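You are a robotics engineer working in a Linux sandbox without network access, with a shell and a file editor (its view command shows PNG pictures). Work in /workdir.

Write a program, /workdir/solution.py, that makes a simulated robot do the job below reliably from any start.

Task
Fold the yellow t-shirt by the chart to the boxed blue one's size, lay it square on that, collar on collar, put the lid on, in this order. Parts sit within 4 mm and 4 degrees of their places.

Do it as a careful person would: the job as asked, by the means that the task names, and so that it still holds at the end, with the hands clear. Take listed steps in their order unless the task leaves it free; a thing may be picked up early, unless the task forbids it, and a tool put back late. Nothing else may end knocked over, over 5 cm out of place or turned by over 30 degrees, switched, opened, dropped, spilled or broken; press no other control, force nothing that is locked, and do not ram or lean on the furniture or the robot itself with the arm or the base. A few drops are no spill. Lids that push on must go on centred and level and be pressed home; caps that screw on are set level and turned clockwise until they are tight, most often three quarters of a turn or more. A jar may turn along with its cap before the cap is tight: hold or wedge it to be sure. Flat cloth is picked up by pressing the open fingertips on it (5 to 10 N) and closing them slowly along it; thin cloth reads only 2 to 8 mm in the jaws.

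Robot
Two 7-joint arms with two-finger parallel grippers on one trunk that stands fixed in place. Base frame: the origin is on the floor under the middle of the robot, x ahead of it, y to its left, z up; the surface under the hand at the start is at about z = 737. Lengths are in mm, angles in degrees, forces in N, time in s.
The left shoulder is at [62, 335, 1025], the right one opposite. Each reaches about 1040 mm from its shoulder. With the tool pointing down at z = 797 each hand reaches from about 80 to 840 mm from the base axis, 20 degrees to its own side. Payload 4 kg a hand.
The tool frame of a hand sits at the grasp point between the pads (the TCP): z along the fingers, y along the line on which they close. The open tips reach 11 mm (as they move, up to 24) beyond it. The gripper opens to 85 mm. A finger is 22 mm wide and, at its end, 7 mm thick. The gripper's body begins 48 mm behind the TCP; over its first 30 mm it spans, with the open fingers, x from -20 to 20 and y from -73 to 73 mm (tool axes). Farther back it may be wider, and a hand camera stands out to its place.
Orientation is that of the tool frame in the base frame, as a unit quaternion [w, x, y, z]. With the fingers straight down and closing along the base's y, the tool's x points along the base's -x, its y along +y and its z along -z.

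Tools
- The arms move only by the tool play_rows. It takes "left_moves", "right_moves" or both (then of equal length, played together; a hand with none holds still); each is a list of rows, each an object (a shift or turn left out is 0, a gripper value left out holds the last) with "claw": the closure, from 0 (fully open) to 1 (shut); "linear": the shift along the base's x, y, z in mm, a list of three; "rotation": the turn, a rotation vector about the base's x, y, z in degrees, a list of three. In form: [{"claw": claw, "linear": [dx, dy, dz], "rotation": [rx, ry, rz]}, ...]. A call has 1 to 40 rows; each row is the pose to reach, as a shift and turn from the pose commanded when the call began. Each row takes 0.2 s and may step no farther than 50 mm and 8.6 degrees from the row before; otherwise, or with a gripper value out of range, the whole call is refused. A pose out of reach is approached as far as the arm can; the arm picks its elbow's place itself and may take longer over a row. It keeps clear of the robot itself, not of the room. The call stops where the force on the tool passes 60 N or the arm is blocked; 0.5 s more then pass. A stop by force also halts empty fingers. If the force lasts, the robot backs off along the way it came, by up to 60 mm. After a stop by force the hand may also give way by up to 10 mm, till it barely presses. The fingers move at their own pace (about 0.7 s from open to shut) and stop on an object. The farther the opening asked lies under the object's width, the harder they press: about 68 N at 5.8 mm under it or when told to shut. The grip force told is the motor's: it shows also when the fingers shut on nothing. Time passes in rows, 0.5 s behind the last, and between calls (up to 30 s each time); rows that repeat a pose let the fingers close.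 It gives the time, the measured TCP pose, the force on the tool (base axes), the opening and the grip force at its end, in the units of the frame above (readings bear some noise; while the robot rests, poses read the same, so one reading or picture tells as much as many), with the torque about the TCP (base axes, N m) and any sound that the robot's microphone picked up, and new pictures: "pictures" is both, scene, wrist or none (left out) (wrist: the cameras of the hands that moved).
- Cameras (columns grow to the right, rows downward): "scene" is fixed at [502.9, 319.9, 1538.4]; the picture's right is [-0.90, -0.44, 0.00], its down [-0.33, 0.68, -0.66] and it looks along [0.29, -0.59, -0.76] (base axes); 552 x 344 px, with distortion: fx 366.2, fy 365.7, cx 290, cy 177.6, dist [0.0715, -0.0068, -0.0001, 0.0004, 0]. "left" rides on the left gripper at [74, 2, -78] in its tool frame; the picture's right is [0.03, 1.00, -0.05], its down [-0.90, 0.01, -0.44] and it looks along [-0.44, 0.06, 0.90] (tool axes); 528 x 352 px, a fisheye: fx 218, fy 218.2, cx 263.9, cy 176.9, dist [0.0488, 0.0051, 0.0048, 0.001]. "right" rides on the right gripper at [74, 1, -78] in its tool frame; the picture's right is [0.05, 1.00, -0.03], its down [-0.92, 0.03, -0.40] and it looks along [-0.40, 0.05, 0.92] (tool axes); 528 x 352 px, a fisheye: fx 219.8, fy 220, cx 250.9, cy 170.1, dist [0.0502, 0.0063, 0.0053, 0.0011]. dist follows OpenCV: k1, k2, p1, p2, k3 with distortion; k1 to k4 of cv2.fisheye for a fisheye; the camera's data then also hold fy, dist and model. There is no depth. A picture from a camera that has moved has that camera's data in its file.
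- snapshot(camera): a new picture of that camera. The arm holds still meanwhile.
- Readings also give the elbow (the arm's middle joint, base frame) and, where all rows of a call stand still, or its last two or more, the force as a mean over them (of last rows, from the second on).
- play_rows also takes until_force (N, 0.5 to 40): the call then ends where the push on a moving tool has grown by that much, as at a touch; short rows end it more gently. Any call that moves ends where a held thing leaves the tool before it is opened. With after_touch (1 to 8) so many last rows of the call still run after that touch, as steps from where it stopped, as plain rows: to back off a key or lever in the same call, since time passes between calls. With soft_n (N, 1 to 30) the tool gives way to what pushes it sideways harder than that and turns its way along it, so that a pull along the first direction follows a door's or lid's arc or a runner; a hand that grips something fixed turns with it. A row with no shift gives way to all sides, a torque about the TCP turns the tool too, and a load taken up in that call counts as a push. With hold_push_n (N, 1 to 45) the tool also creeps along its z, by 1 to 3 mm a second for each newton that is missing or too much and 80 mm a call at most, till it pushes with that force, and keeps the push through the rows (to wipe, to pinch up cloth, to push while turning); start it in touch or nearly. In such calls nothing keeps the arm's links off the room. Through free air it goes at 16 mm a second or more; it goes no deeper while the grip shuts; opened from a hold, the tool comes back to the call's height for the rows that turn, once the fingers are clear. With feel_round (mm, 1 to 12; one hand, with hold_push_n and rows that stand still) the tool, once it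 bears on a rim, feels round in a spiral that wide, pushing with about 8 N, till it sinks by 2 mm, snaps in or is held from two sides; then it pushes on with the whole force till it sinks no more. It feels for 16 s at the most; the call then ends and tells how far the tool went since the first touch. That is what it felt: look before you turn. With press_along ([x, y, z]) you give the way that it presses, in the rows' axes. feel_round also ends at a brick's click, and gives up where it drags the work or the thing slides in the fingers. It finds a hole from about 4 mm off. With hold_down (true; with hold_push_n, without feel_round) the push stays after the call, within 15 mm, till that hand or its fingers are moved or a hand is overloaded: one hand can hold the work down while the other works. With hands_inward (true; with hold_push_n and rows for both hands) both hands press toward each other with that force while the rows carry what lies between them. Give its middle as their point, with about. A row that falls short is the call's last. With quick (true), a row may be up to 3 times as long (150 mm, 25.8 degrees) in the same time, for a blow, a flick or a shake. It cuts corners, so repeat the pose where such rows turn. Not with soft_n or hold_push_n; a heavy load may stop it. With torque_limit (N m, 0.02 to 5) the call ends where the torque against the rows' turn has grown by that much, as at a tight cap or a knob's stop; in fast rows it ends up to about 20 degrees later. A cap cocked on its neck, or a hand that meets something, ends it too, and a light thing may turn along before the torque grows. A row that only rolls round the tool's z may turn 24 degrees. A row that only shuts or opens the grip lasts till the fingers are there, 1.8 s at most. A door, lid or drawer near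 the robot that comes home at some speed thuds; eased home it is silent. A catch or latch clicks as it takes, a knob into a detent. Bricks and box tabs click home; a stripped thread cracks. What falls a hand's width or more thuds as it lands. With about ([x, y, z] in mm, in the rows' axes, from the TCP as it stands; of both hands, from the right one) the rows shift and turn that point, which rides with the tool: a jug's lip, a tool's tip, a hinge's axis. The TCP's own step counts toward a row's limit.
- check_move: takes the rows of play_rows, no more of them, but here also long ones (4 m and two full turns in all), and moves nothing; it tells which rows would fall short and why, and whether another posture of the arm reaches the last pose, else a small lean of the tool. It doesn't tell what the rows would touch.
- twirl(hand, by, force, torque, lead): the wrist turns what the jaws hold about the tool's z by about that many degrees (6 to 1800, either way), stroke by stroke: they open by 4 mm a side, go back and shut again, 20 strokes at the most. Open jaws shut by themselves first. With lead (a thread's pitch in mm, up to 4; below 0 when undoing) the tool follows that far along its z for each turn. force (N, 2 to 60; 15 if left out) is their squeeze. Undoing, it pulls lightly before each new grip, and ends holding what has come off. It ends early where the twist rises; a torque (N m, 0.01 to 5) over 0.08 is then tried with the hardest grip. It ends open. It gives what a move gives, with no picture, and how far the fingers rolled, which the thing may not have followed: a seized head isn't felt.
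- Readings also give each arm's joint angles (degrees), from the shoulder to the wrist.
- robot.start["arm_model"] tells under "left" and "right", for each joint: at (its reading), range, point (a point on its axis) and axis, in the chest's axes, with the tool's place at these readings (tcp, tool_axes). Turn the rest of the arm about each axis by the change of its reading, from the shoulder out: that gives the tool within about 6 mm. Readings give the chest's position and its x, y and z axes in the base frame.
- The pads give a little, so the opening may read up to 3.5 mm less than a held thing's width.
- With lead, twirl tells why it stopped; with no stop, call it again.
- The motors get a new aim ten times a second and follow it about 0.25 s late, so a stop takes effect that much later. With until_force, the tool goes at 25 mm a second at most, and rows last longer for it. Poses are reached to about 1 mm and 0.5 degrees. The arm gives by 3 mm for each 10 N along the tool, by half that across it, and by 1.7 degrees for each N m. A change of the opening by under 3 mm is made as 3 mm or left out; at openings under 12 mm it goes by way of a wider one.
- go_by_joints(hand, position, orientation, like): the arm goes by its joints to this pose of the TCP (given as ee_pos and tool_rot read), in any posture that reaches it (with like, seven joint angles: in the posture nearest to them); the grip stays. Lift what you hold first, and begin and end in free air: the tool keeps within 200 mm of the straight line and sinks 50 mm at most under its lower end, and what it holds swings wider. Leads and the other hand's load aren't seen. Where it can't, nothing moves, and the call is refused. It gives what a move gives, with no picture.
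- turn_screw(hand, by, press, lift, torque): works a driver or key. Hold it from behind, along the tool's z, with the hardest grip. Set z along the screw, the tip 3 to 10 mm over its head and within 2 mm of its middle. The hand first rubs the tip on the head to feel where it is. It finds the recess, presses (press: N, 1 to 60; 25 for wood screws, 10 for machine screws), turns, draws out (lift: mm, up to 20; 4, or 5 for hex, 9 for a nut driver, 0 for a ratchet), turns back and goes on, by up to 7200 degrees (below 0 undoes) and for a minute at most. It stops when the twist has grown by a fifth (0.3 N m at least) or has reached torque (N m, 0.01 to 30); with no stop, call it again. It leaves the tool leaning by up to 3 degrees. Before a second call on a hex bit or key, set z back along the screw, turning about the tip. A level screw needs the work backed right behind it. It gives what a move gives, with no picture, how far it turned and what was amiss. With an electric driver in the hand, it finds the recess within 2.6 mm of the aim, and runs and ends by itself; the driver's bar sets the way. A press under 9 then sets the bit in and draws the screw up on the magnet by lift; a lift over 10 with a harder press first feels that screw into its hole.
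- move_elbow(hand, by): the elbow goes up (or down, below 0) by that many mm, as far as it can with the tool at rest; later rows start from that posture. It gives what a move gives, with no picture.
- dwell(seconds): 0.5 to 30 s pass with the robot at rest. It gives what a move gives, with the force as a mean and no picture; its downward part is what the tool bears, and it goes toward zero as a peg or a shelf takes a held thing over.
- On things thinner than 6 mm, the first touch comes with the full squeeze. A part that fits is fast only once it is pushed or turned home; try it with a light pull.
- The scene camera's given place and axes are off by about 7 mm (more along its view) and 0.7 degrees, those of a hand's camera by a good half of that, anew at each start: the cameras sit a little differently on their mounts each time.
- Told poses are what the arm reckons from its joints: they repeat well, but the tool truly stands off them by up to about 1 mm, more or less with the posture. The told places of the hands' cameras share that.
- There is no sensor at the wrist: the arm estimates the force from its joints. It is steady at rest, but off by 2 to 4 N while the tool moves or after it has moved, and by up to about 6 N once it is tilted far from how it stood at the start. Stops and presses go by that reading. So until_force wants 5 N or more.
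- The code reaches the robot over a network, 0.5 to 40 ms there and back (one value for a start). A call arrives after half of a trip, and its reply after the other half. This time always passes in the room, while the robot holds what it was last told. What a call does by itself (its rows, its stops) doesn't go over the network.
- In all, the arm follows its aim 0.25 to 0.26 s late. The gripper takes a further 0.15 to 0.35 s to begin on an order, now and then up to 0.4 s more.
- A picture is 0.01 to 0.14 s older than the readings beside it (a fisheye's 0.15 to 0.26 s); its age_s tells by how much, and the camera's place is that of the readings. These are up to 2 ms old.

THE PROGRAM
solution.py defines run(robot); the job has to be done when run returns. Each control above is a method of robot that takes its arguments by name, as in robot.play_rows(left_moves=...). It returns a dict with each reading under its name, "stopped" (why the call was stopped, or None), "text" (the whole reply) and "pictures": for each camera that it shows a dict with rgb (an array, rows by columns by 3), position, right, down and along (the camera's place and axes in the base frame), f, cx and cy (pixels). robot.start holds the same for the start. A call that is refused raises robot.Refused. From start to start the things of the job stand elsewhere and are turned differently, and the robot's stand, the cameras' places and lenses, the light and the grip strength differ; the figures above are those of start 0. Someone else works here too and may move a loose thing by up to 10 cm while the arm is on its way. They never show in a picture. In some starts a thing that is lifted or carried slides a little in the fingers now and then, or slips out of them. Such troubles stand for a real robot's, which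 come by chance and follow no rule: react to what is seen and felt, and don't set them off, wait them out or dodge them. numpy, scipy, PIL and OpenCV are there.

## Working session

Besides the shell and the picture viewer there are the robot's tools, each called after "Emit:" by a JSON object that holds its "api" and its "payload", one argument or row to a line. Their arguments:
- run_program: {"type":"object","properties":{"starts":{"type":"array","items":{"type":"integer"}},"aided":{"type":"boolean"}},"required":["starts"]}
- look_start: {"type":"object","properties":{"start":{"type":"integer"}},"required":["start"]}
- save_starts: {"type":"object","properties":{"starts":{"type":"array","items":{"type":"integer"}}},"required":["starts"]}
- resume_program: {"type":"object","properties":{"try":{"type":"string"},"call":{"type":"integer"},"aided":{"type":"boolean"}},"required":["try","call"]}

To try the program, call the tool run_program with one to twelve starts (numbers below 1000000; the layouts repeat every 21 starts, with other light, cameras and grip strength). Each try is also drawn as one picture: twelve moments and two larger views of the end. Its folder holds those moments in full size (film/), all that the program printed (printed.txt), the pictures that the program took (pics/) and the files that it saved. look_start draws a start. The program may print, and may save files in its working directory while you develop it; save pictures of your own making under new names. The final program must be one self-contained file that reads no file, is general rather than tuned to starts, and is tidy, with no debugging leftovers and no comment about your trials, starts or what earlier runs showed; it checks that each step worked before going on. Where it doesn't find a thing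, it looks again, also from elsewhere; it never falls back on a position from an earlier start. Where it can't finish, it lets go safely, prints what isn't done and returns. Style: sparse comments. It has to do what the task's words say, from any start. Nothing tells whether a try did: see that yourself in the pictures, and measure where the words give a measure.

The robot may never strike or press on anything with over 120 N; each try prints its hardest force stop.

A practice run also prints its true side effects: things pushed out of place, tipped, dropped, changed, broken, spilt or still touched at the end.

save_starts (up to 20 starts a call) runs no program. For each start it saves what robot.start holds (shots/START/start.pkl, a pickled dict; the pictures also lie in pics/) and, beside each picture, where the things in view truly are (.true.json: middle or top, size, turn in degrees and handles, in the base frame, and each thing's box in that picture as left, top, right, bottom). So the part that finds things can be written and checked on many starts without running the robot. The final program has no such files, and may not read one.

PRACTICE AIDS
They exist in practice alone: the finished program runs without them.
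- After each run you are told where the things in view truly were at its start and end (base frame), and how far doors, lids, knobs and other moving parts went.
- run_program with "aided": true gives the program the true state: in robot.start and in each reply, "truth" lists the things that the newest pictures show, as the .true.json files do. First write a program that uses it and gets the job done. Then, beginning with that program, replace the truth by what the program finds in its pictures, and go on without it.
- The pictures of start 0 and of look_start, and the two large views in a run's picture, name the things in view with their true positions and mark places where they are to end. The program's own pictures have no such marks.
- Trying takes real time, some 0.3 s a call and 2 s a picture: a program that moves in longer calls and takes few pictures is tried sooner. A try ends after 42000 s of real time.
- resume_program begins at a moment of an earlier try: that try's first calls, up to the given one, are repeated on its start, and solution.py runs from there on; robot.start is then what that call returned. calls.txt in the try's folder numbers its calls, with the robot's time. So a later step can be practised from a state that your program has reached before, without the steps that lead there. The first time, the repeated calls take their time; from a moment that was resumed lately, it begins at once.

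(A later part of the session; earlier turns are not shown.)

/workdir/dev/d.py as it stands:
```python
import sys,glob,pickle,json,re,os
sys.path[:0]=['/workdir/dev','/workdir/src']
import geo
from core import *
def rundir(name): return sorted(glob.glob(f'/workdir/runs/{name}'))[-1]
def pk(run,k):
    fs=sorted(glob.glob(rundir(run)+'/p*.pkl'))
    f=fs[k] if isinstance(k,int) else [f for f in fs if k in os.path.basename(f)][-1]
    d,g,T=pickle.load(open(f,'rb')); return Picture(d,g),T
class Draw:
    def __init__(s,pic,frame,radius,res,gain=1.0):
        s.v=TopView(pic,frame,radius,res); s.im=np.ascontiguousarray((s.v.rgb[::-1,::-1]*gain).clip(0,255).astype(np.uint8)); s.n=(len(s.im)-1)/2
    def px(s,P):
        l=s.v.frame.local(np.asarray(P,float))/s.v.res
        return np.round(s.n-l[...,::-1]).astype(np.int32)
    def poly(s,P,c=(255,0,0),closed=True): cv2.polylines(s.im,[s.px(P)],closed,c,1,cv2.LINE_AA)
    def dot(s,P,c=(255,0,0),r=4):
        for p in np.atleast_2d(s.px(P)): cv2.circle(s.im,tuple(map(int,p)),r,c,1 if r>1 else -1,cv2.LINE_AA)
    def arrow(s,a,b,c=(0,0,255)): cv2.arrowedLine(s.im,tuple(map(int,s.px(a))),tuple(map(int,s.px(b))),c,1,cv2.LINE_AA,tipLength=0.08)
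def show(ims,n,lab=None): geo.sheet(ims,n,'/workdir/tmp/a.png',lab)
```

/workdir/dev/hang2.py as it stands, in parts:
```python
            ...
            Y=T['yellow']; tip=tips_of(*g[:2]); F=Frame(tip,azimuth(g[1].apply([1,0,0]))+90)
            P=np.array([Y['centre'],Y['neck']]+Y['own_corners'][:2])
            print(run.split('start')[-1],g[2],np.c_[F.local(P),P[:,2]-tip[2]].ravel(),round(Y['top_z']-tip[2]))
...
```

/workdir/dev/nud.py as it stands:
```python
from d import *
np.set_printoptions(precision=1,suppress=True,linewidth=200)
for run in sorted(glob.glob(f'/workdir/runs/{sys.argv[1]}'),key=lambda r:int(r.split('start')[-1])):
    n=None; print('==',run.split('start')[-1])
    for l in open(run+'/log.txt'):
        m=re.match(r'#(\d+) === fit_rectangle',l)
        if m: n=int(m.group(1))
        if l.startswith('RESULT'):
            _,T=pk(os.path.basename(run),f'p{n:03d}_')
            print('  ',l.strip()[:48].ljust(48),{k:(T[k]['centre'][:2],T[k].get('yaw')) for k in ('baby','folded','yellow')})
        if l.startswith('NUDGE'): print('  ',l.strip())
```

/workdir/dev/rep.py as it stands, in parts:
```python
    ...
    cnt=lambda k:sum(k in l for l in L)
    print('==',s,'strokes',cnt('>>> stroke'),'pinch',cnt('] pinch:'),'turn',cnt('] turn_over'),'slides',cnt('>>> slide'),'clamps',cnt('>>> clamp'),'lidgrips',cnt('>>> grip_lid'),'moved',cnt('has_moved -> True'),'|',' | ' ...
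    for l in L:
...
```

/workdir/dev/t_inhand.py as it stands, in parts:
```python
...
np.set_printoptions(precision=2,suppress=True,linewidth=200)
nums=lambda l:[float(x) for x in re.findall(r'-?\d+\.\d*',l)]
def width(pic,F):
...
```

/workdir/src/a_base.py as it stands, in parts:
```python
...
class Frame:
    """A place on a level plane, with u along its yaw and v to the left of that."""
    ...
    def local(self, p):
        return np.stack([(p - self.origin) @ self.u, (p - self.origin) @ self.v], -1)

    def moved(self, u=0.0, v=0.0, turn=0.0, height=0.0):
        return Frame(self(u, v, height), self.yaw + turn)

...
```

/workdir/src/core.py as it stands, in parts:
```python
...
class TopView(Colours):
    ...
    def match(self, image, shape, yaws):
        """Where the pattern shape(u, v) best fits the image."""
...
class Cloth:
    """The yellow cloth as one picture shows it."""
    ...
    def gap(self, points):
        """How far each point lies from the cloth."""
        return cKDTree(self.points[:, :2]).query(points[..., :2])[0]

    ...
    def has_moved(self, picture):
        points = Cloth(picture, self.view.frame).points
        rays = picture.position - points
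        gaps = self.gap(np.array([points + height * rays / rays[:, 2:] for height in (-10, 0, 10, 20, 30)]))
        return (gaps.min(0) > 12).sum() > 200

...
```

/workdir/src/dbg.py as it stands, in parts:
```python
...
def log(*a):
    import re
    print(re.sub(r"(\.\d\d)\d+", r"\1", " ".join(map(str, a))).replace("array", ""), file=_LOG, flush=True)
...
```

Emit:
{"api": "run_program", "payload": {
  "starts": [3,4,5,6,7,9,11,14,16,19,23,25],
  "aided": true
}}

```text
start 3: the program ran to its end; ended at 223 s after 142 calls; force stops 0; side effects: none; picture: runs/026_start3/film.png
truly, at the start (base frame, mm): yellow baby t-shirt middle [650.0, -269.0, 737.0], its own corners (two of the hem, then the upper outer ends) [[424.0, -287.0, 737.0], [566.0, -59.0, 740.0], [835.0, -138.0, 738.0], [614.0, -493.0, 738.0]], the middle of its top edge [786.0, -354.0, 737.0], 100% lying open; white bow lid middle [342.0, -791.0, 785.0], turned -108.0 degrees; folded blue baby t-shirt middle [416.0, -563.0, 751.0]; baby gift box middle [418.0, -563.0, 755.0], turned -113.0 degrees
truly, at the end (base frame, mm): yellow baby t-shirt middle [403.0, -556.0, 771.0], its own corners (two of the hem, then the upper outer ends) [[509.0, -525.0, 780.0], [444.0, -637.0, 769.0], [436.0, -512.0, 772.0], [395.0, -602.0, 768.0]], the middle of its top edge [483.0, -606.0, 764.0], 29% lying open; white bow lid middle [416.0, -562.0, 789.0], turned -113.0 degrees; folded blue baby t-shirt middle [415.0, -563.0, 750.0]; baby gift box middle [417.0, -563.0, 755.0], turned -113.0 degrees

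start 4: the program ran to its end; ended at 283 s after 184 calls; force stops 0; side effects: none; picture: runs/026_start4/film.png
truly, at the start (base frame, mm): yellow baby t-shirt middle [687.0, 188.0, 749.0], its own corners (two of the hem, then the upper outer ends) [[554.0, 56.0, 748.0], [493.0, 303.0, 750.0], [754.0, 404.0, 749.0], [790.0, -12.0, 749.0]], the middle of its top edge [846.0, 202.0, 748.0], 100% lying open; white bow lid middle [708.0, -449.0, 798.0], turned -107.0 degrees
truly, at the end (base frame, mm): yellow baby t-shirt middle [738.0, -181.0, 788.0], its own corners (two of the hem, then the upper outer ends) [[838.0, -145.0, 785.0], [823.0, -245.0, 777.0], [746.0, -158.0, 789.0], [740.0, -226.0, 783.0]], the middle of its top edge [828.0, -185.0, 778.0], 25% lying open; white bow lid middle [751.0, -182.0, 802.0], turned -95.0 degrees; baby gift box middle [750.0, -182.0, 767.0], turned -95.0 degrees

start 5: the program ran to its end; ended at 231 s after 136 calls; force stops 0; side effects: none; picture: runs/026_start5/film.png
truly, at the start (base frame, mm): yellow baby t-shirt middle [719.0, 60.0, 735.0], its own corners (two of the hem, then the upper outer ends) [[693.0, 41.0, 746.0], [541.0, 199.0, 739.0], [817.0, 256.0, 733.0], [781.0, -159.0, 733.0]], the middle of its top edge [871.0, 42.0, 733.0], 93% lying open; white bow lid middle [650.0, -556.0, 780.0], turned -108.0 degrees; folded blue baby t-shirt middle [677.0, -298.0, 747.0]; baby gift box middle [679.0, -297.0, 750.0], turned -106.0 degrees
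truly, at the end (base frame, mm): yellow baby t-shirt middle [666.0, -292.0, 771.0], its own corners (two of the hem, then the upper outer ends) [[761.0, -282.0, 771.0], [741.0, -354.0, 772.0], [687.0, -254.0, 772.0], [657.0, -342.0, 767.0]], the middle of its top edge [752.0, -319.0, 768.0], 26% lying open; white bow lid middle [680.0, -298.0, 784.0], turned -106.0 degrees; folded blue baby t-shirt middle [678.0, -298.0, 747.0]; baby gift box middle [680.0, -297.0, 750.0], turned -106.0 degrees

start 6: the program ran to its end; ended at 250 s after 155 calls; force stops 0; side effects: none; picture: runs/026_start6/film.png
truly, at the start (base frame, mm): yellow baby t-shirt middle [718.0, 85.0, 746.0], its own corners (two of the hem, then the upper outer ends) [[524.0, -30.0, 744.0], [618.0, 137.0, 765.0], [807.0, 291.0, 743.0], [790.0, -125.0, 745.0]], the middle of its top edge [872.0, 80.0, 744.0], 95% lying open; white bow lid middle [670.0, -517.0, 793.0], turned -76.0 degrees
truly, at the end (base frame, mm): yellow baby t-shirt middle [670.0, -263.0, 778.0], its own corners (two of the hem, then the upper outer ends) [[763.0, -203.0, 782.0], [761.0, -327.0, 778.0], [681.0, -229.0, 775.0], [673.0, -299.0, 771.0]], the middle of its top edge [756.0, -277.0, 776.0], 30% lying open; white bow lid middle [683.0, -263.0, 797.0], turned -93.0 degrees; folded blue baby t-shirt middle [681.0, -263.0, 758.0]; baby gift box middle [683.0, -262.0, 762.0], turned -93.0 degrees

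start 7: the program ran to its end; ended at 242 s after 152 calls; force stops 0; side effects: none; picture: runs/026_start7/film.png
truly, at the start (base frame, mm): yellow baby t-shirt middle [641.0, -327.0, 747.0], its own corners (two of the hem, then the upper outer ends) [[558.0, -255.0, 753.0], [571.0, -113.0, 748.0], [832.0, -215.0, 746.0], [577.0, -544.0, 746.0]], the middle of its top edge [765.0, -426.0, 745.0], 96% lying open; white bow lid middle [264.0, -776.0, 797.0], turned -130.0 degrees; folded blue baby t-shirt middle [395.0, -582.0, 760.0]; baby gift box middle [397.0, -583.0, 764.0], turned -127.0 degrees
truly, at the end (base frame, mm): yellow baby t-shirt middle [387.0, -575.0, 780.0], its own corners (two of the hem, then the upper outer ends) [[479.0, -598.0, 782.0], [421.0, -667.0, 782.0], [426.0, -553.0, 778.0], [374.0, -618.0, 776.0]], the middle of its top edge [457.0, -635.0, 777.0], 28% lying open; white bow lid middle [397.0, -583.0, 801.0], turned -127.0 degrees; folded blue baby t-shirt middle [395.0, -582.0, 759.0]; baby gift box middle [397.0, -583.0, 764.0], turned -127.0 degrees

start 9: the program ran to its end; ended at 224 s after 142 calls; force stops 0; side effects: none; picture: runs/026_start9/film.png
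truly, at the start (base frame, mm): yellow baby t-shirt middle [713.0, -17.0, 751.0], its own corners (two of the hem, then the upper outer ends) [[506.0, -108.0, 750.0], [567.0, 125.0, 750.0], [841.0, 169.0, 751.0], [755.0, -240.0, 752.0]], the middle of its top edge [870.0, -50.0, 750.0], 100% lying open; white bow lid middle [587.0, -611.0, 800.0], turned -85.0 degrees; folded blue baby t-shirt middle [624.0, -375.0, 765.0]; baby gift box middle [626.0, -374.0, 769.0], turned -89.0 degrees
truly, at the end (base frame, mm): yellow baby t-shirt middle [616.0, -370.0, 784.0], its own corners (two of the hem, then the upper outer ends) [[706.0, -312.0, 788.0], [697.0, -460.0, 799.0], [616.0, -318.0, 785.0], [624.0, -410.0, 775.0]], the middle of its top edge [711.0, -372.0, 780.0], 31% lying open; white bow lid middle [628.0, -374.0, 804.0], turned -90.0 degrees; folded blue baby t-shirt middle [625.0, -375.0, 764.0]; baby gift box middle [627.0, -374.0, 769.0], turned -90.0 degrees

start 11: the program ran to its end; ended at 242 s after 153 calls; force stops 0; side effects: none; picture: runs/026_start11/film.png
truly, at the start (base frame, mm): yellow baby t-shirt middle [671.0, -281.0, 743.0], its own corners (two of the hem, then the upper outer ends) [[604.0, -247.0, 749.0], [586.0, -71.0, 744.0], [853.0, -155.0, 740.0], [623.0, -503.0, 742.0]], the middle of its top edge [800.0, -370.0, 741.0], 97% lying open; white bow lid middle [310.0, -735.0, 788.0], turned -126.0 degrees; folded blue baby t-shirt middle [436.0, -544.0, 755.0]; baby gift box middle [438.0, -544.0, 758.0], turned -131.0 degrees
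truly, at the end (base frame, mm): yellow baby t-shirt middle [427.0, -536.0, 776.0], its own corners (two of the hem, then the upper outer ends) [[542.0, -562.0, 774.0], [450.0, -646.0, 775.0], [467.0, -494.0, 776.0], [413.0, -566.0, 764.0]], the middle of its top edge [492.0, -598.0, 780.0], 28% lying open; white bow lid middle [438.0, -544.0, 792.0], turned -131.0 degrees; folded blue baby t-shirt middle [435.0, -544.0, 754.0]; baby gift box middle [437.0, -545.0, 758.0], turned -131.0 degrees

start 14: the program ran to its end; ended at 244 s after 156 calls; force stops 0; side effects: none; picture: runs/026_start14/film.png
truly, at the start (base frame, mm): yellow baby t-shirt middle [706.0, 53.0, 740.0], its own corners (two of the hem, then the upper outer ends) [[514.0, -68.0, 740.0], [534.0, 201.0, 742.0], [809.0, 256.0, 741.0], [778.0, -162.0, 741.0]], the middle of its top edge [866.0, 42.0, 739.0], 100% lying open; white bow lid middle [686.0, -591.0, 788.0], turned -79.0 degrees
truly, at the end (base frame, mm): yellow baby t-shirt middle [633.0, -336.0, 774.0], its own corners (two of the hem, then the upper outer ends) [[697.0, -263.0, 771.0], [727.0, -326.0, 769.0], [616.0, -293.0, 773.0], [663.0, -365.0, 769.0]], the middle of its top edge [710.0, -294.0, 768.0], 26% lying open; white bow lid middle [644.0, -333.0, 792.0], turned -58.0 degrees; folded blue baby t-shirt middle [643.0, -334.0, 753.0]; baby gift box middle [644.0, -332.0, 757.0], turned -58.0 degrees

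start 16: the program ran to its end; ended at 228 s after 142 calls; force stops 0; side effects: none; picture: runs/026_start16/film.png
truly, at the start (base frame, mm): yellow baby t-shirt middle [703.0, 24.0, 740.0], its own corners (two of the hem, then the upper outer ends) [[508.0, -88.0, 739.0], [547.0, 157.0, 740.0], [810.0, 222.0, 739.0], [767.0, -192.0, 741.0]], the middle of its top edge [863.0, 7.0, 739.0], 100% lying open; white bow lid middle [574.0, -620.0, 788.0], turned -103.0 degrees; folded blue baby t-shirt middle [616.0, -315.0, 754.0]; baby gift box middle [618.0, -315.0, 758.0], turned -105.0 degrees
truly, at the end (base frame, mm): yellow baby t-shirt middle [604.0, -310.0, 775.0], its own corners (two of the hem, then the upper outer ends) [[694.0, -307.0, 779.0], [661.0, -370.0, 770.0], [636.0, -263.0, 776.0], [600.0, -365.0, 770.0]], the middle of its top edge [697.0, -332.0, 768.0], 27% lying open; white bow lid middle [619.0, -315.0, 792.0], turned -105.0 degrees; folded blue baby t-shirt middle [616.0, -315.0, 753.0]; baby gift box middle [619.0, -314.0, 758.0], turned -105.0 degrees

start 19: the program ran to its end; ended at 230 s after 142 calls; force stops 0; side effects: none; picture: runs/026_start19/film.png
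truly, at the start (base frame, mm): yellow baby t-shirt middle [638.0, -296.0, 738.0], its own corners (two of the hem, then the upper outer ends) [[412.0, -305.0, 738.0], [564.0, -83.0, 741.0], [829.0, -173.0, 739.0], [593.0, -519.0, 739.0]], the middle of its top edge [771.0, -387.0, 738.0], 100% lying open; white bow lid middle [210.0, -791.0, 787.0], turned -117.0 degrees
truly, at the end (base frame, mm): yellow baby t-shirt middle [388.0, -586.0, 771.0], its own corners (two of the hem, then the upper outer ends) [[480.0, -609.0, 775.0], [438.0, -679.0, 769.0], [423.0, -547.0, 770.0], [369.0, -632.0, 767.0]], the middle of its top edge [461.0, -637.0, 780.0], 25% lying open; white bow lid middle [397.0, -593.0, 791.0], turned -118.0 degrees; folded blue baby t-shirt middle [395.0, -592.0, 751.0]; baby gift box middle [398.0, -593.0, 756.0], turned -118.0 degrees

start 23: the program ran to its end; ended at 266 s after 164 calls; force stops 0; side effects: none; picture: runs/026_start23/film.png
truly, at the start (base frame, mm): yellow baby t-shirt middle [742.0, 72.0, 738.0], its own corners (two of the hem, then the upper outer ends) [[558.0, -49.0, 736.0], [572.0, 220.0, 738.0], [856.0, 256.0, 737.0], [829.0, -127.0, 736.0]], the middle of its top edge [877.0, 37.0, 736.0], 96% lying open; white bow lid middle [703.0, -567.0, 787.0], turned -81.0 degrees
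truly, at the end (base frame, mm): yellow baby t-shirt middle [744.0, -288.0, 772.0], its own corners (two of the hem, then the upper outer ends) [[832.0, -211.0, 774.0], [849.0, -317.0, 775.0], [746.0, -263.0, 770.0], [762.0, -320.0, 771.0]], the middle of its top edge [819.0, -258.0, 774.0], 28% lying open; white bow lid middle [754.0, -283.0, 791.0], turned -72.0 degrees; baby gift box middle [754.0, -284.0, 755.0], turned -72.0 degrees

start 25: the program ran to its end; ended at 230 s after 139 calls; force stops 0; side effects: none; picture: runs/026_start25/film.png
truly, at the start (base frame, mm): yellow baby t-shirt middle [687.0, 188.0, 749.0], its own corners (two of the hem, then the upper outer ends) [[554.0, 56.0, 748.0], [493.0, 303.0, 750.0], [754.0, 404.0, 749.0], [790.0, -12.0, 749.0]], the middle of its top edge [846.0, 202.0, 748.0], 100% lying open; white bow lid middle [708.0, -449.0, 798.0], turned -107.0 degrees; folded blue baby t-shirt middle [748.0, -183.0, 763.0]; baby gift box middle [750.0, -182.0, 767.0], turned -95.0 degrees
truly, at the end (base frame, mm): yellow baby t-shirt middle [738.0, -179.0, 783.0], its own corners (two of the hem, then the upper outer ends) [[840.0, -134.0, 788.0], [816.0, -236.0, 780.0], [751.0, -124.0, 783.0], [740.0, -224.0, 779.0]], the middle of its top edge [831.0, -184.0, 781.0], 28% lying open; white bow lid middle [753.0, -182.0, 802.0], turned -94.0 degrees; baby gift box middle [751.0, -182.0, 767.0], turned -95.0 degrees
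```

```bash
cd /workdir; cp src/a_base.py src/old/a026.py; cp src/b_see.py src/old/b026.py; cp src/c_job.py src/old/c026.py; sed -i "s/'reach|RESULT|inhand/'reach|inhand/" dev/rep.py; python3 dev/rep.py '026_*'; python3 dev/nud.py '026_*' | sed -E "s/\.0([],)])/\1/g; s/, None//g; s/'//g"; for r in runs/026_*; do echo -n "$(basename $r): "; grep -E "^gaps" $r/log.txt | sed -E 's/gaps //; s/\.[0-9]*//g; s/ +/ /g' | tr '\n' ' ' | cut -c1-220; done
```

```text
== 3 strokes 0 pinch 3 turn 3 slides 3 clamps 1 lidgrips 1 moved 0 | reach 74.66 77.96 | reach 76.45 77.96 | inhand [-0.7 -1.1] -0.28 -0.38 | SEAT 4.13 77.17 ['LID [-0.1 -0.1] -0.04']
       {'strip': [347.6, 152.9], 'packet': [172.0, 159.9], 'box': [175.6, 158.3]}
       truth in box: mid [-17.   1.] corners [ 64.  85. -81.  80. -96. -70.  73. -71.] neck [ 78. -14.] hem [ 69.  71.  53. -58.] top 58.0 blue [-2. -1.]
== 4 strokes 0 pinch 3 turn 3 slides 1 clamps 1 lidgrips 3 moved 3 | reach 75.39 75.76 | reach 73.55 75.76 | inhand [0.5 0.1] -0.00 -1.66 | SEAT 2.95 80.77 ['LID [1.2 0.1] 0.01']
      #140 [1084s t=225.9] move_lid:1029 stop=stopped in row 5 (right hand): the held thing left the tool; the commanded pose is now the measured one
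       {'strip': [335.4, 147.1], 'packet': [162.2, 144.4], 'box': [166.3, 136.3]}
       truth in box: mid [-12.  -0.] corners [-77.  67. -76. -72.  76. -65.  77.  62.] neck [78.  4.] hem [ 84.  45.  78. -56.] top 63.0 blue [-2. -1.]
== 5 strokes 1 pinch 3 turn 3 slides 1 clamps 1 lidgrips 1 moved 0 | reach 70.42 74.65 | reach 69.37 74.65 | inhand [ 0.5 -1. ] -0.19 -1.56 | SEAT 2.25 77.17 ['LID [ 0.8 -0.7] -0.34']
       {'strip': [335.6, 138.8], 'packet': [163.8, 142.8], 'box': [165.3, 138.4]}
       truth in box: mid [-14.   1.] corners [-81.  71. -87. -71.  66. -78.  71.  73.] neck [75. -1.] hem [ 74.  37.  75. -38.] top 64.0 blue [-2. -2.]
== 6 strokes 1 pinch 3 turn 3 slides 3 clamps 1 lidgrips 1 moved 0 | reach 82.34 75.05 | reach 79.17 75.05 | inhand [-0.9  1.1] 0.06 0.66 | SEAT 4.58 77.77 ['LID [0.6 0.2] -0.06']
       {'strip': [335.5, 158.3], 'packet': [164.6, 162.5], 'box': [162.5, 166.1]}
       truth in box: mid [-13.  -2.] corners [ 69.  88. -78.  79. -85. -80.  76. -77.] neck [ 74. -11.] hem [ 77.  63.  81. -61.] top 61.0 blue [-2. -1.]
== 7 strokes 1 pinch 3 turn 3 slides 3 clamps 1 lidgrips 1 moved 0 | reach 78.51 76.06 | reach 75.99 76.06 | inhand [ 0.5 -1. ] -0.42 -1.44 | SEAT 3.15 82.50 ['LID [ 0.3 -0.5] -0.13']
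       {'strip': [341.9, 152.0], 'packet': [164.9, 153.7], 'box': [174.4, 151.5]}
       truth in box: mid [-13.   0.] corners [-84.  76. -89. -67.  66. -77.  74.  70.] neck [79. -5.] hem [ 74.  38.  69. -52.] top 61.0 blue [-2. -0.]
== 9 strokes 0 pinch 3 turn 3 slides 3 clamps 1 lidgrips 1 moved 0 | reach 85.19 78.23 | reach 79.71 78.23 | inhand [ 0.3 -0.1] 0.11 -1.82 | SEAT 2.49 80.17 ['LID [ 1.7 -0.4] -0.03']
       {'strip': [349.0, 159.4], 'packet': [173.1, 171.0], 'box': [177.5, 173.8]}
       truth in box: mid [-10.   4.] corners [ 76.  80. -76.  84. -81. -74.  65. -92.] neck [85.  2.] hem [ 80.  62.  70. -86.] top 62.0 blue [-2.  0.]
== 11 strokes 1 pinch 3 turn 3 slides 3 clamps 1 lidgrips 1 moved 0 | reach 76.14 77.24 | reach 76.20 77.24 | inhand [-0.6 -0.6] -0.14 -0.66 | SEAT 3.81 76.02 ['LID [ 1.  -0.3] -0.00']
       {'strip': [345.5, 152.4], 'packet': [171.0, 160.9], 'box': [172.7, 159.2]}
       truth in box: mid [-13.  -1.] corners [-72.  72. -86. -73.  69. -83.  91.  55.] neck [76. -4.] hem [ 91.  55.  76. -68.] top 60.0 blue [-2. -1.]
== 14 strokes 0 pinch 3 turn 3 slides 3 clamps 1 lidgrips 2 moved 0 | reach 76.06 77.17 | reach 73.92 77.17 | inhand [ 0.8 -0.3] 0.22 -0.33 | SEAT 3.70 78.65 ['LID [ 0.7 -0.6] 0.24']
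       {'strip': [340.0, 147.8], 'packet': [168.1, 150.1], 'box': [165.3, 142.6]}
       truth in box: mid [-11.   2.] corners [ 77.  64. -75.  71. -83. -67.  78. -60.] neck [76. -3.] hem [ 82.  29.  74. -39.] top 67.0 blue [-2. -3.]
== 16 strokes 0 pinch 3 turn 3 slides 3 clamps 1 lidgrips 1 moved 0 | reach 72.40 74.91 | reach 69.81 74.91 | inhand [ 0.3 -0.2] -0.04 -2.07 | SEAT 2.44 77.37 ['LID [ 1.  -0.1] 0.05']
       {'strip': [339.8, 139.6], 'packet': [162.7, 145.8], 'box': [172.0, 140.1]}
       truth in box: mid [-15.   1.] corners [-82.  76. -89. -65.  81. -57.  82.  62.] neck [81.  3.] hem [ 71.  27.  55. -42.] top 62.0 blue [-2. -1.]
== 19 strokes 0 pinch 3 turn 3 slides 3 clamps 1 lidgrips 1 moved 0 | reach 72.02 76.63 | reach 72.32 76.63 | inhand [-0.8 -1.6] -0.36 0.13 | SEAT 4.46 79.56 ['LID [-0.3 -0.2] -0.36']
       {'strip': [341.1, 144.6], 'packet': [166.1, 147.6], 'box': [166.3, 142.0]}
       truth in box: mid [-12.   1.] corners [ 73.  68. -74.  76. -85. -66.  67. -80.] neck [76. -9.] hem [ 80.  24.  76. -57.] top 59.0 blue [-3. -1.]
== 23 strokes 1 pinch 3 turn 3 slides 2 clamps 1 lidgrips 2 moved 0 | reach 83.56 76.74 | reach 78.25 76.74 | inhand [ 1.  -0.2] -0.17 -0.18 | SEAT 3.43 81.07 ['LID [1.  0.1] 0.11']
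      #134 [1137s t=225.8] move_lid:1029 stop=stopped in row 5 (right hand): the held thing left the tool; the commanded pose is now the measured one
       {'strip': [338.7, 156.5], 'packet': [161.7, 162.8], 'box': [161.2, 159.3]}
       truth in box: mid [-10.  -2.] corners [ 97.  59. -70.  72. -78. -76.  79. -68.] neck [70.  3.] hem [ 97.  44.  81. -62.] top 64.0 blue [-2. -2.]
== 25 strokes 0 pinch 3 turn 3 slides 3 clamps 1 lidgrips 1 moved 0 | reach 74.13 74.82 | reach 74.11 74.82 | inhand [ 1.1 -0.4] 0.19 -3.01 | SEAT 2.00 79.57 ['LID [2.7 0.2] -0.04']
       {'strip': [337.8, 148.2], 'packet': [161.3, 155.4], 'box': [169.0, 151.1]}
       truth in box: mid [-12.   2.] corners [-75.  80. -88. -69.  61. -80.  83.  69.] neck [80.  5.] hem [ 85.  56.  70. -48.] top 58.0 blue [-2. -1.]
== 3
   RESULT [-2.2  2.5] 0.88 [178.6 160. ] [162.3 155 {baby: ([418, -563], -113), folded: ([416, -563]), yellow: ([403, -555])}
   RESULT [-3.   2.6] 0.44 [175.9 158.6] [162.3 155 {baby: ([418, -563], -113), folded: ([416, -563]), yellow: ([403, -555])}
   RESULT [-2.8  2.3] 0.22 [175.6 158.3] [162.3 155 {baby: ([418, -563], -113), folded: ([416, -563]), yellow: ([403, -556])}
== 4
   RESULT [1.1 2.7] 1.90 [166.3 136.3] [160.  151.5 {baby: ([750, -182], -95), folded: ([748, -183]), yellow: ([738, -181])}
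== 5
   RESULT [-1.9  0.1] 0.85 [165.3 138.4] [157.1 149 {baby: ([679, -297], -106), folded: ([677, -298]), yellow: ([666, -292])}
== 6
   RESULT [-3.4 -0.4] 0.30 [163.6 167. ] [156.9 150 {baby: ([683, -262], -93), folded: ([681, -263]), yellow: ([669, -263])}
   RESULT [-3.1 -0.3] 0.49 [162.1 166.2] [156.9 150 {baby: ([683, -262], -93), folded: ([681, -263]), yellow: ([669, -263])}
   RESULT [-3.1 -0.4] 0.75 [162.5 166.1] [156.9 150 {baby: ([683, -262], -93), folded: ([681, -263]), yellow: ([670, -263])}
== 7
   RESULT [-1.5  0.4] -2.44 [175.7 153.5] [159.9 15 {baby: ([397, -583], -127), folded: ([395, -582]), yellow: ([387, -575])}
   RESULT [-1.9 -0.3] -2.36 [175.  151.5] [159.9 15 {baby: ([397, -583], -127), folded: ([394, -582]), yellow: ([387, -575])}
   RESULT [-1.6 -0.2] -2.24 [174.4 151.5] [159.9 15 {baby: ([397, -583], -127), folded: ([395, -582]), yellow: ([387, -575])}
== 9
   RESULT [ 4.  -2.4] -1.90 [175.2 175.1] [164.2 15 {baby: ([626, -374], -89), folded: ([624, -375]), yellow: ([618, -371])}
   RESULT [ 2.9 -2.3] -1.64 [176.3 173.9] [164.2 15 {baby: ([626, -374], -89), folded: ([624, -375]), yellow: ([616, -371])}
   RESULT [ 1.8 -2. ] -1.84 [177.5 173.8] [164.2 15 {baby: ([626, -374], -89), folded: ([624, -374]), yellow: ([616, -370])}
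== 11
   RESULT [0.5 0.1] -4.36 [175.1 159.7] [163.2 154. {baby: ([438, -544], -131), folded: ([436, -544]), yellow: ([428, -536])}
   RESULT [-0.6 -0.8] -3.12 [172.8 158.4] [163.2 15 {baby: ([438, -544], -131), folded: ([436, -544]), yellow: ([427, -536])}
   RESULT [-0.7 -0.3] -2.91 [172.7 159.2] [163.2 15 {baby: ([438, -544], -131), folded: ([436, -544]), yellow: ([428, -536])}
== 14
   RESULT [0.3 7.3] 0.20 [167.1 144. ] [160.5 154.3 {baby: ([643, -332], -58), folded: ([642, -334]), yellow: ([632, -334])}
   RESULT [-0.6  4.9] -0.23 [165.5 143.2] [160.5 15 {baby: ([643, -332], -58), folded: ([643, -334]), yellow: ([632, -336])}
   RESULT [-0.9  4. ] 0.23 [165.3 142.6] [160.5 154 {baby: ([643, -332], -58), folded: ([643, -335]), yellow: ([632, -336])}
== 16
   RESULT [ 1.2 -0.1] -4.48 [173.6 141.6] [157.5 14 {baby: ([618, -315], -105), folded: ([616, -315]), yellow: ([605, -311])}
   RESULT [-0.3 -0.3] -2.88 [172.5 140. ] [157.5 14 {baby: ([618, -315], -105), folded: ([616, -315]), yellow: ([604, -310])}
   RESULT [-0.8  0.3] -2.23 [172.  140.1] [157.5 14 {baby: ([618, -315], -105), folded: ([616, -315]), yellow: ([604, -310])}
== 19
   RESULT [ 2.7 -0.3] -5.86 [168.9 140.3] [161.6 15 {baby: ([398, -593], -118), folded: ([396, -593]), yellow: ([390, -587])}
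   RESULT [ 1.2 -0.1] -5.62 [167.2 141.1] [161.6 15 {baby: ([398, -593], -118), folded: ([395, -592]), yellow: ([389, -586])}
   RESULT [0.6 0.3] -4.92 [166.3 142. ] [161.6 153. {baby: ([398, -593], -118), folded: ([395, -592]), yellow: ([388, -586])}
== 23
   RESULT [3.6 2.8] -0.18 [162.7 158. ] [161.7 153. {baby: ([753, -283], -72), folded: ([752, -285]), yellow: ([745, -286])}
   RESULT [1.7 0.3] -0.56 [161.2 159.3] [161.7 153. {baby: ([753, -283], -72), folded: ([752, -285]), yellow: ([744, -288])}
== 25
   RESULT [3.3 7.2] -1.58 [172.1 154.6] [157.4 149. {baby: ([750, -182], -95), folded: ([748, -183]), yellow: ([741, -175])}
   RESULT [1.2 4.7] -1.91 [169.4 152. ] [157.4 149. {baby: ([750, -182], -95), folded: ([748, -183]), yellow: ([739, -178])}
   RESULT [0.  3.4] -1.94 [169.  151.1] [157.4 149. {baby: ([750, -182], -95), folded: ([748, -183]), yellow: ([738, -179])}
026_start11: [ 3 0 0 1 90 44 0 1] [2 0 0 1 3 1 0 2] [3 1 0 0] 
026_start14: [2 0 0 2 4 0 0 3 ] [3 1 0 1] 
026_start16: [12 2 0 1 3 1 0 0] [4 0 0 1] 
026_start19: [2 2 0 2 3 0 1 1] [5 1 0 1] 
026_start23: [ 5 2 24 28 1 0 1 37] [ 1 0 1 4 4 0 10 2] [3 0 0 1] 
026_start25: [ 3 0 1 2 27 3 0 2] [26 4 0 1] 
026_start3: [1 1 0 0 4 1 0 1 ] [4 0 0 1] 
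026_start4: [ 2 1 0 1 28 4 0 2] [ 2 1 1 1 29 5 1 2] [ 3 1 0 1 29 6 1 1] [ 2 1 0 1 29 5 1 3] [26 5 0 2] 
026_start5: [ 5 0 0 1 104 48 0 1] [2 1 0 1 3 1 1 1] [2 0 0 1] 
026_start6: [86 26 1 2 10 4 1 0] [ 3 2 0 2 10 2 0 0] [11 0 1 2] 
026_start7: [ 2 0 0 0 84 52 0 0] [2 1 0 1 2 2 1 2 ] [1 1 0 0] 
026_start9: [18 1 0 2 4 0 0 1] [4 1 0 1] 
```

View /workdir/tmp/a.png

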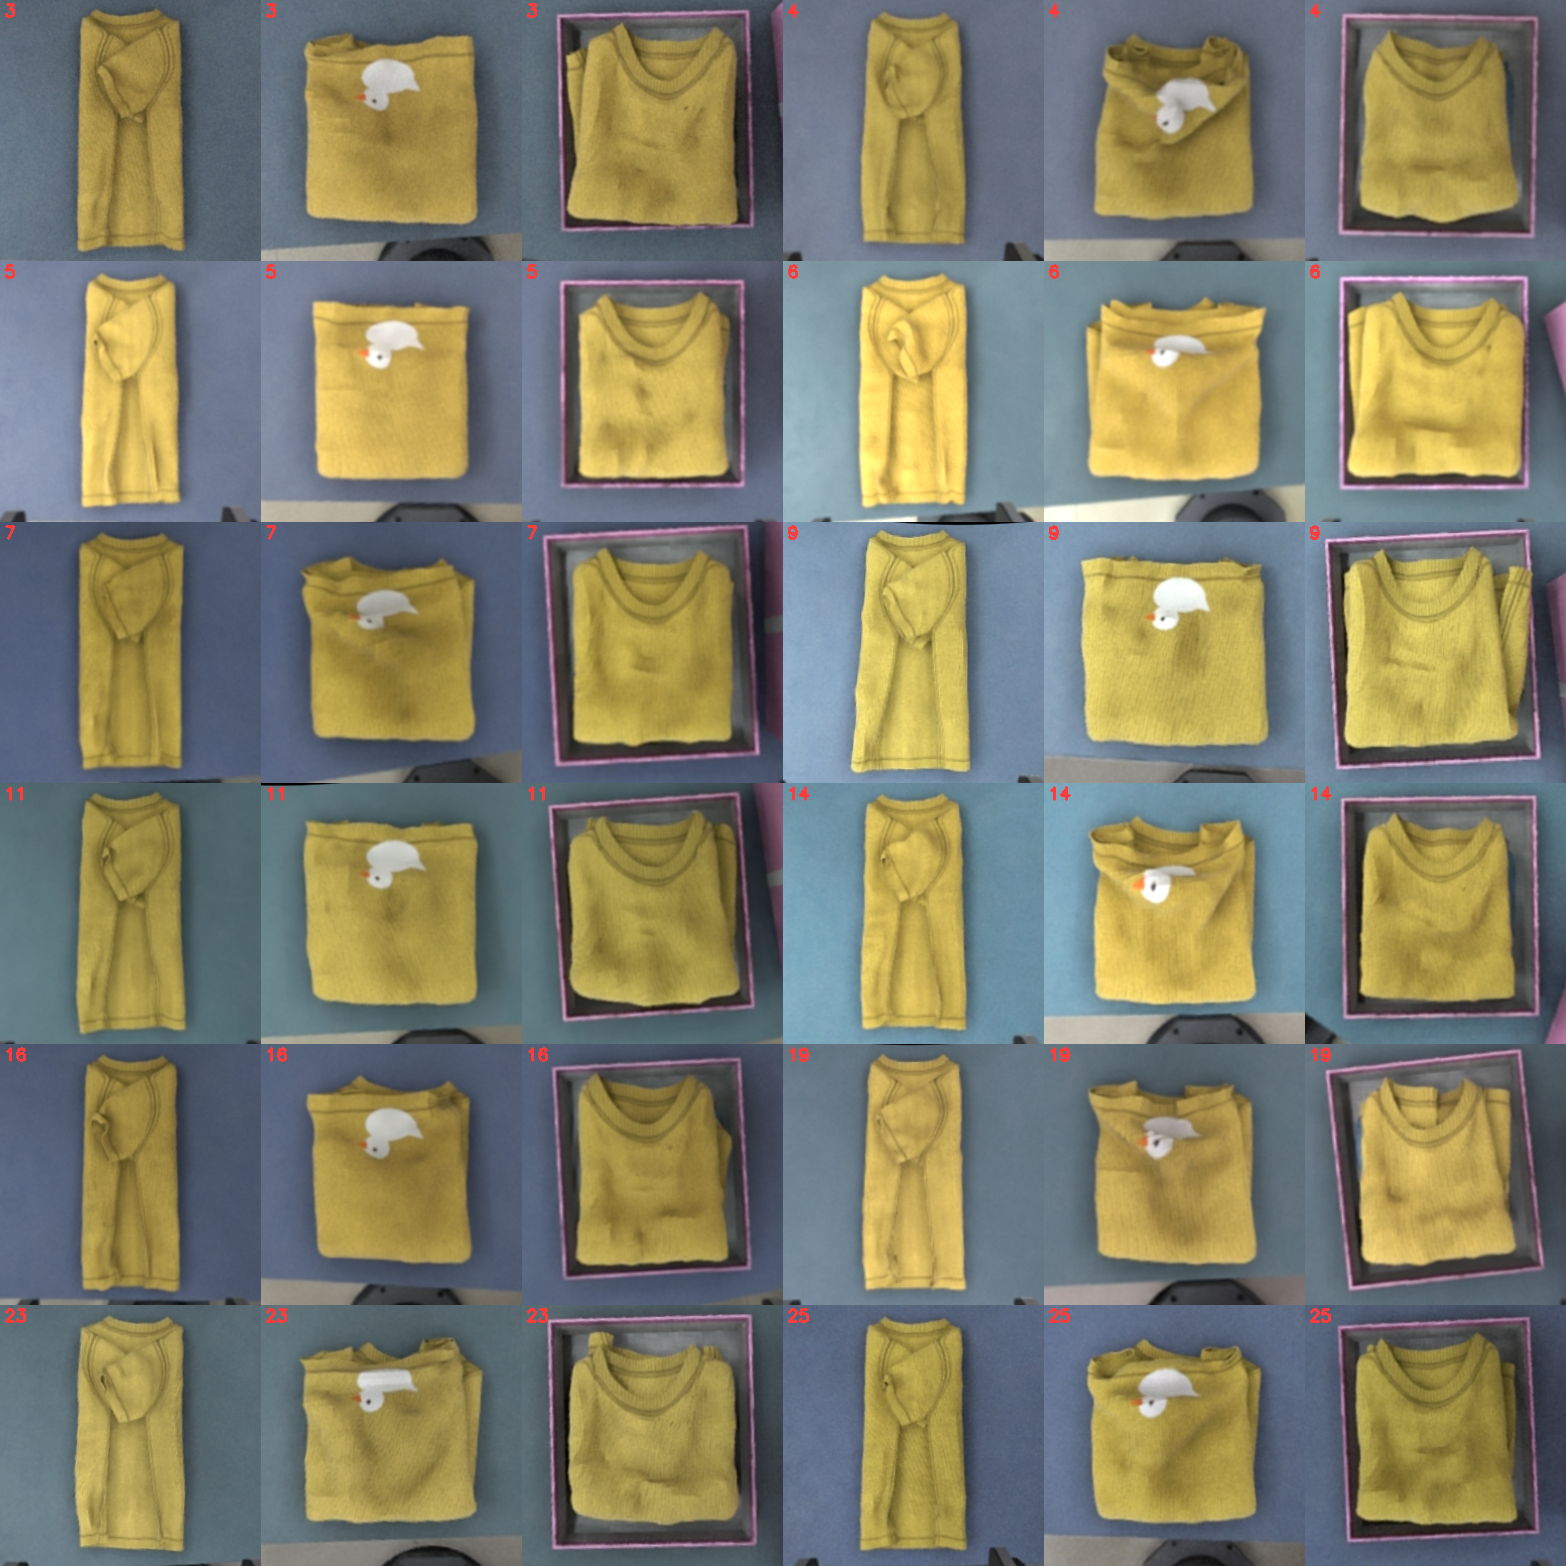

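```bash
cd /workdir; cat > dev/strip.py <<'E'
from d import *
np.set_printoptions(precision=0,suppress=True,linewidth=200,formatter={'float':lambda x:'%4.0f'%x})
nums=lambda l:[float(x) for x in re.findall(r'-?\d+\.\d*',l)]
A=[]
for g in sys.argv[1:]:
  for run in sorted(glob.glob(f'/workdir/runs/{g}'),key=lambda r:int(r.split('start')[-1])):
    name=os.path.basename(run); last=None; got=None; plans=[]; first=None
    for l in open(run+'/log.txt'):
        m=re.match(r'#(\d+) === fit_(rectangle|shirt)',l)
        if m: last=(int(m.group(1)),nums(l))
        if l.startswith('reach'): first=first or last; got=last; half=nums(l)[1]; plans.append(plan)
        if l.startswith('plan'): plan=[v[-1][1] for v in eval(l[l.index('{'):]).values()]
    if not got: continue
    pic,T=pk(name,f'p{first[0]:03d}_'); v=first[1]; F=Frame(v[:3],v[3]); o=F.local(Cloth(pic,F.moved(180,height=4)).outline)
    f=np.array([o[abs(o[:,0]-u)<15,1].max()+1 for u in (30,170,280)])-half
    pic,T=pk(name,f'p{got[0]:03d}_'); v=got[1]; F=Frame(v[:3],v[3]); c=Cloth(pic,F); H=F.moved(-v[4]/2); o=H.local(c.outline)
    e=np.array([[o[abs(o[:,0]-u)<15,1].max(),o[abs(o[:,0]-u)<15,1].min()] for u in (30,170,280)])
    Y=T['yellow']; w=e[:,0]-e[:,1]-2*half
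    A.append(np.r_[f,w,e.mean(1)-H.local(np.array(Y['neck']))[1]])
    print(name.ljust(12),'first',f,'width',w,'mid-neck',A[-1][6:],'hem corners',H.local(np.array(Y['own_corners'][:2]))[:,1],plans)
print(np.mean(A,0),np.std(A,0))
E
python3 dev/strip.py '024_*' '025_*' '026_*'; grep -B4 "has_moved -> True" runs/026_start4/log.txt | grep -E "snap|has_moved" | cut -c1-100
```

```text
024_start0   first [   6    6    6] width [  -0    2   -0] mid-neck [   5    4    5] hem corners [ -35   37] [[0, 23], [-56, 21]]
024_start1   first [  -6   -4   -0] width [  -4   -8   -8] mid-neck [   0    2    0] hem corners [ -28   34] [[-15, 15], [-45, 9]]
024_start2   first [  11    5    1] width [   5   -1   -7] mid-neck [   4    3    2] hem corners [ -36   35] [[2, 29], [-57, 25]]
024_start4   first [ -17  -11   -9] width [ -16  -14  -18] mid-neck [  -2   -1   -3] hem corners [ -28   28] [[14, 38], [-35, -17]]
024_start8   first [   5    3    1] width [   4   -4   -6] mid-neck [   4    6    5] hem corners [ -36   34] [[0, 28], [-51, 15]]
024_start10  first [   8    6    6] width [   5   -1   -3] mid-neck [   7    6    7] hem corners [ -34   25] [[9, 35], [-56, 22]]
024_start12  first [  -1   -3   -5] width [  -1   -5  -11] mid-neck [  -2   -0   -1] hem corners [ -27   22] [[5, 30], [-59, 27]]
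024_start13  first [  -3   -3   -3] width [  -4   -8  -13] mid-neck [   2    2    1] hem corners [ -27   19] [[-25, 7], [-42, 5]]
024_start15  first [   3    3    5] width [   1   -5   -3] mid-neck [   9   10    9] hem corners [ -49   24] [[12, 36], [-38, -26]]
024_start17  first [   4   -4  -10] width [   2  -10  -14] mid-neck [   0    0   -2] hem corners [ -36   26] [[-23, 9], [-43, 7]]
024_start18  first [  11    7    1] width [  11    3   -3] mid-neck [  -1    1   -2] hem corners [ -35   44] [[-16, 13], [-45, 7]]
024_start20  first [  -4   -2   -6] width [  -4   -6  -14] mid-neck [  -2    1   -3] hem corners [ -29   23] [[31, 35], [-38, -22]]
025_start0   first [   8    8    6] width [  -0    4   -0] mid-neck [   2    0    2] hem corners [ -40   34] [[0, 23], [-56, 21]]
025_start1   first [  -2   -4   -0] width [  -4   -8   -6] mid-neck [  -1    1    0] hem corners [ -28   37] [[-15, 15], [-45, 9]]
025_start2   first [   7   15   23] width [   3    7   17] mid-neck [  15   15   16] hem corners [ -37   32] [[1, 28], [-55, 23]]
025_start4   first [  -7   -7   -5] width [  -7   -9  -13] mid-neck [  -2   -1   -1] hem corners [ -45   45] [[16, 36], [-34, -27]]
025_start8   first [   5    3    3] width [   6   -0   -4] mid-neck [   4    5    5] hem corners [ -36   30] [[0, 28], [-51, 15]]
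025_start10  first [  10    6    6] width [   5    1   -3] mid-neck [   4    4    4] hem corners [ -36   35] [[9, 35], [-56, 22]]
025_start12  first [   1   -1    1] width [   1   -3   -3] mid-neck [  -0   -0   -0] hem corners [ -30   28] [[5, 30], [-57, 26]]
025_start13  first [   1   -1    1] width [   3   -1   -3] mid-neck [  -2    0   -1] hem corners [ -33   28] [[-25, 7], [-42, 5]]
025_start15  first [   1    1   -1] width [  -1   -7  -15] mid-neck [   4    5    7] hem corners [ -33   33] [[7, 25], [-58, 34]]
025_start17  first [   2   -6  -12] width [   0   -8  -16] mid-neck [  -4   -2   -4] hem corners [ -34   25] [[-23, 10], [-43, 6]]
025_start18  first [   3    5    5] width [   3    1    5] mid-neck [   0    1    1] hem corners [ -34   27] [[-16, 14], [-44, 7]]
025_start20  first [   2    2   -0] width [   2   -2   -6] mid-neck [   1    5    1] hem corners [ -29   28] [[33, 35], [-35, -21]]
026_start3   first [  -1   -5   -7] width [   0   -4   -8] mid-neck [  -6   -6   -6] hem corners [ -40   28] [[32, 35], [-37, -22]]
026_start4   first [  -1   -1   -5] width [   0   -6  -14] mid-neck [   1    2   -0] hem corners [ -29   34] [[15, 38], [-37, -25]]
026_start5   first [  -2   -6   -8] width [  -5   -9  -19] mid-neck [   1    1   -0] hem corners [ -30   21] [[-3, 22], [-3, 16]]
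026_start6   first [   6    8    6] width [   6   10    8] mid-neck [   1    1    2] hem corners [ -42   32] [[5, 30], [-55, 19]]
026_start7   first [   1    1    5] width [  -4   -4   -0] mid-neck [   2    2    2] hem corners [ -31   21] [[32, 35], [-34, -21]]
026_start9   first [  15    1   -5] width [  16   -0   -8] mid-neck [   2   -2   -6] hem corners [ -37   55] [[-11, 20], [-46, 11]]
026_start11  first [   4   -4   -8] width [   8   -4   -8] mid-neck [  -6   -4   -6] hem corners [ -36   35] [[32, 35], [-36, -21]]
026_start14  first [  -0   -4   -4] width [  -0   -8  -12] mid-neck [  -2   -2    0] hem corners [ -33   34] [[-1, 25], [-53, 14]]
026_start16  first [  -2   -4   -2] width [  -6  -10  -18] mid-neck [   5    5    5] hem corners [ -23   19] [[-5, 20], [-50, 12]]
026_start19  first [  -4   -6   -8] width [  -5   -9  -17] mid-neck [  -1   -1   -3] hem corners [ -25   25] [[32, 35], [-37, -23]]
026_start23  first [   0    6    6] width [   1    1    1] mid-neck [  10   12   10] hem corners [ -39   47] [[0, 27], [-56, 23]]
026_start25  first [   0   -4   -2] width [   4   -6   -6] mid-neck [   4    3    3] hem corners [ -33   30] [[15, 38], [-37, -26]]
[   2    0   -0    1   -4   -7    2    2    1] [   6    5    6    5    5    8    4    4    5]
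#35 snap {'camera': 'left'} [[[687.0, 188.0, 749.0], [[745.0, 410.0, 749.0], [493.0, 303.0, 750.0], 
#36 snap {'camera': 'right'} [[[687.0, 188.0, 749.0], [[745.0, 410.0, 749.0], [493.0, 303.0, 750.0],
#36 === has_moved -> True
#44 snap {'camera': 'left'} [[[687.0, 188.0, 749.0], [[745.0, 410.0, 749.0], [493.0, 303.0, 750.0], 
#45 snap {'camera': 'right'} [[[687.0, 188.0, 749.0], [[745.0, 410.0, 749.0], [493.0, 303.0, 750.0],
#45 === has_moved -> True
#53 snap {'camera': 'left'} [[[687.0, 188.0, 749.0], [[745.0, 410.0, 749.0], [493.0, 303.0, 750.0], 
#54 snap {'camera': 'right'} [[[687.0, 188.0, 749.0], [[745.0, 410.0, 749.0], [493.0, 303.0, 750.0],
#54 === has_moved -> True
```

```bash
cd /workdir; cat > dev/t_moved.py <<'E'
from d import *
nums=lambda l:[float(x) for x in re.findall(r'-?\d+\.\d*',l)]
ims=[];lab=[]
for g in sys.argv[1:]:
  for run in sorted(glob.glob(f'/workdir/runs/{g}'),key=lambda r:int(r.split('start')[-1])):
    name=os.path.basename(run); L=open(run+'/log.txt').read().splitlines(); out=[]; seen=set()
    for l in L:
        m=re.match(r'#(\d+) === fit_(rectangle|shirt)',l)
        if m: last=(int(m.group(1)),nums(l),m.group(2))
        m=re.match(r'#(\d+) === has_moved',l)
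        if m and m.group(1) not in seen:
            seen.add(m.group(1)); n=int(m.group(1)); pic,_=pk(name,f'p{last[0]:03d}_'); v=last[1]
            c=Cloth(pic,Frame(v[:3],v[3]).moved(180*(last[2]=='shirt'))); o=[]
            for k in (n-1,n):
                p,_=pk(name,f'p{k:03d}_'); P=Cloth(p,c.view.frame).points; rays=p.position-P
                gaps=c.gap(np.array([P+h*rays/rays[:,2:] for h in (-10,0,10,20,30)])).min(0); bad=gaps>12
                o.append((int(bad.sum()),bool(c.has_moved(p))))
                if bad.sum()>60 and len(ims)<12:
                    D=Draw(p,c.view.frame,380,2.4); D.dot(c.outline[::3],(0,0,255),1); D.dot(P[bad][::5],(255,0,0),1); ims+= [D.im,cv2.resize(np.asarray(p.data['rgb']),D.im.shape[:2])]; lab+=[name,str(k)]
            out.append('/'.join(str(a)+'!'*b for a,b in o))
    print(name,*out)
if ims: show(ims,4,lab)
E
python3 dev/t_moved.py '025_*' '026_*'
```

```text
025_start0 0/0 0/0 0/0
025_start1 0/0 0/0 0/0 0/0
025_start2 0/0 0/0 0/0 0/0 0/0
025_start4 181/0 0/0 0/0 0/0 0/0 0/0 0/0 0/0
025_start8 0/0 0/0 0/0
025_start10 0/0 0/0 0/0 0/0
025_start12 0/0 0/0 0/0
025_start13 0/0 0/0 0/0 0/0
025_start15 0/0 0/0 0/0 0/0 0/0
025_start17 0/0 0/0 0/0 0/0
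025_start18 0/0 0/0 0/0 0/0
025_start20 0/0 0/0 0/0 0/0 0/0
026_start3 0/0 0/0 0/0
026_start4 218!/0 208!/0 217!/0 191/0 0/0 0/0
026_start5 0/0 0/0 0/0 0/0
026_start6 0/0 0/0 0/0 0/0
026_start7 0/0 0/0 0/0 0/0
026_start9 0/0 0/0 0/0
026_start11 0/0 0/0 0/0 0/0
026_start14 0/0 0/0 0/0
026_start16 0/0 0/0 0/0
026_start19 0/0 0/0 0/0
026_start23 0/0 0/0 0/0 0/0
026_start25 0/0 0/0 0/0
```

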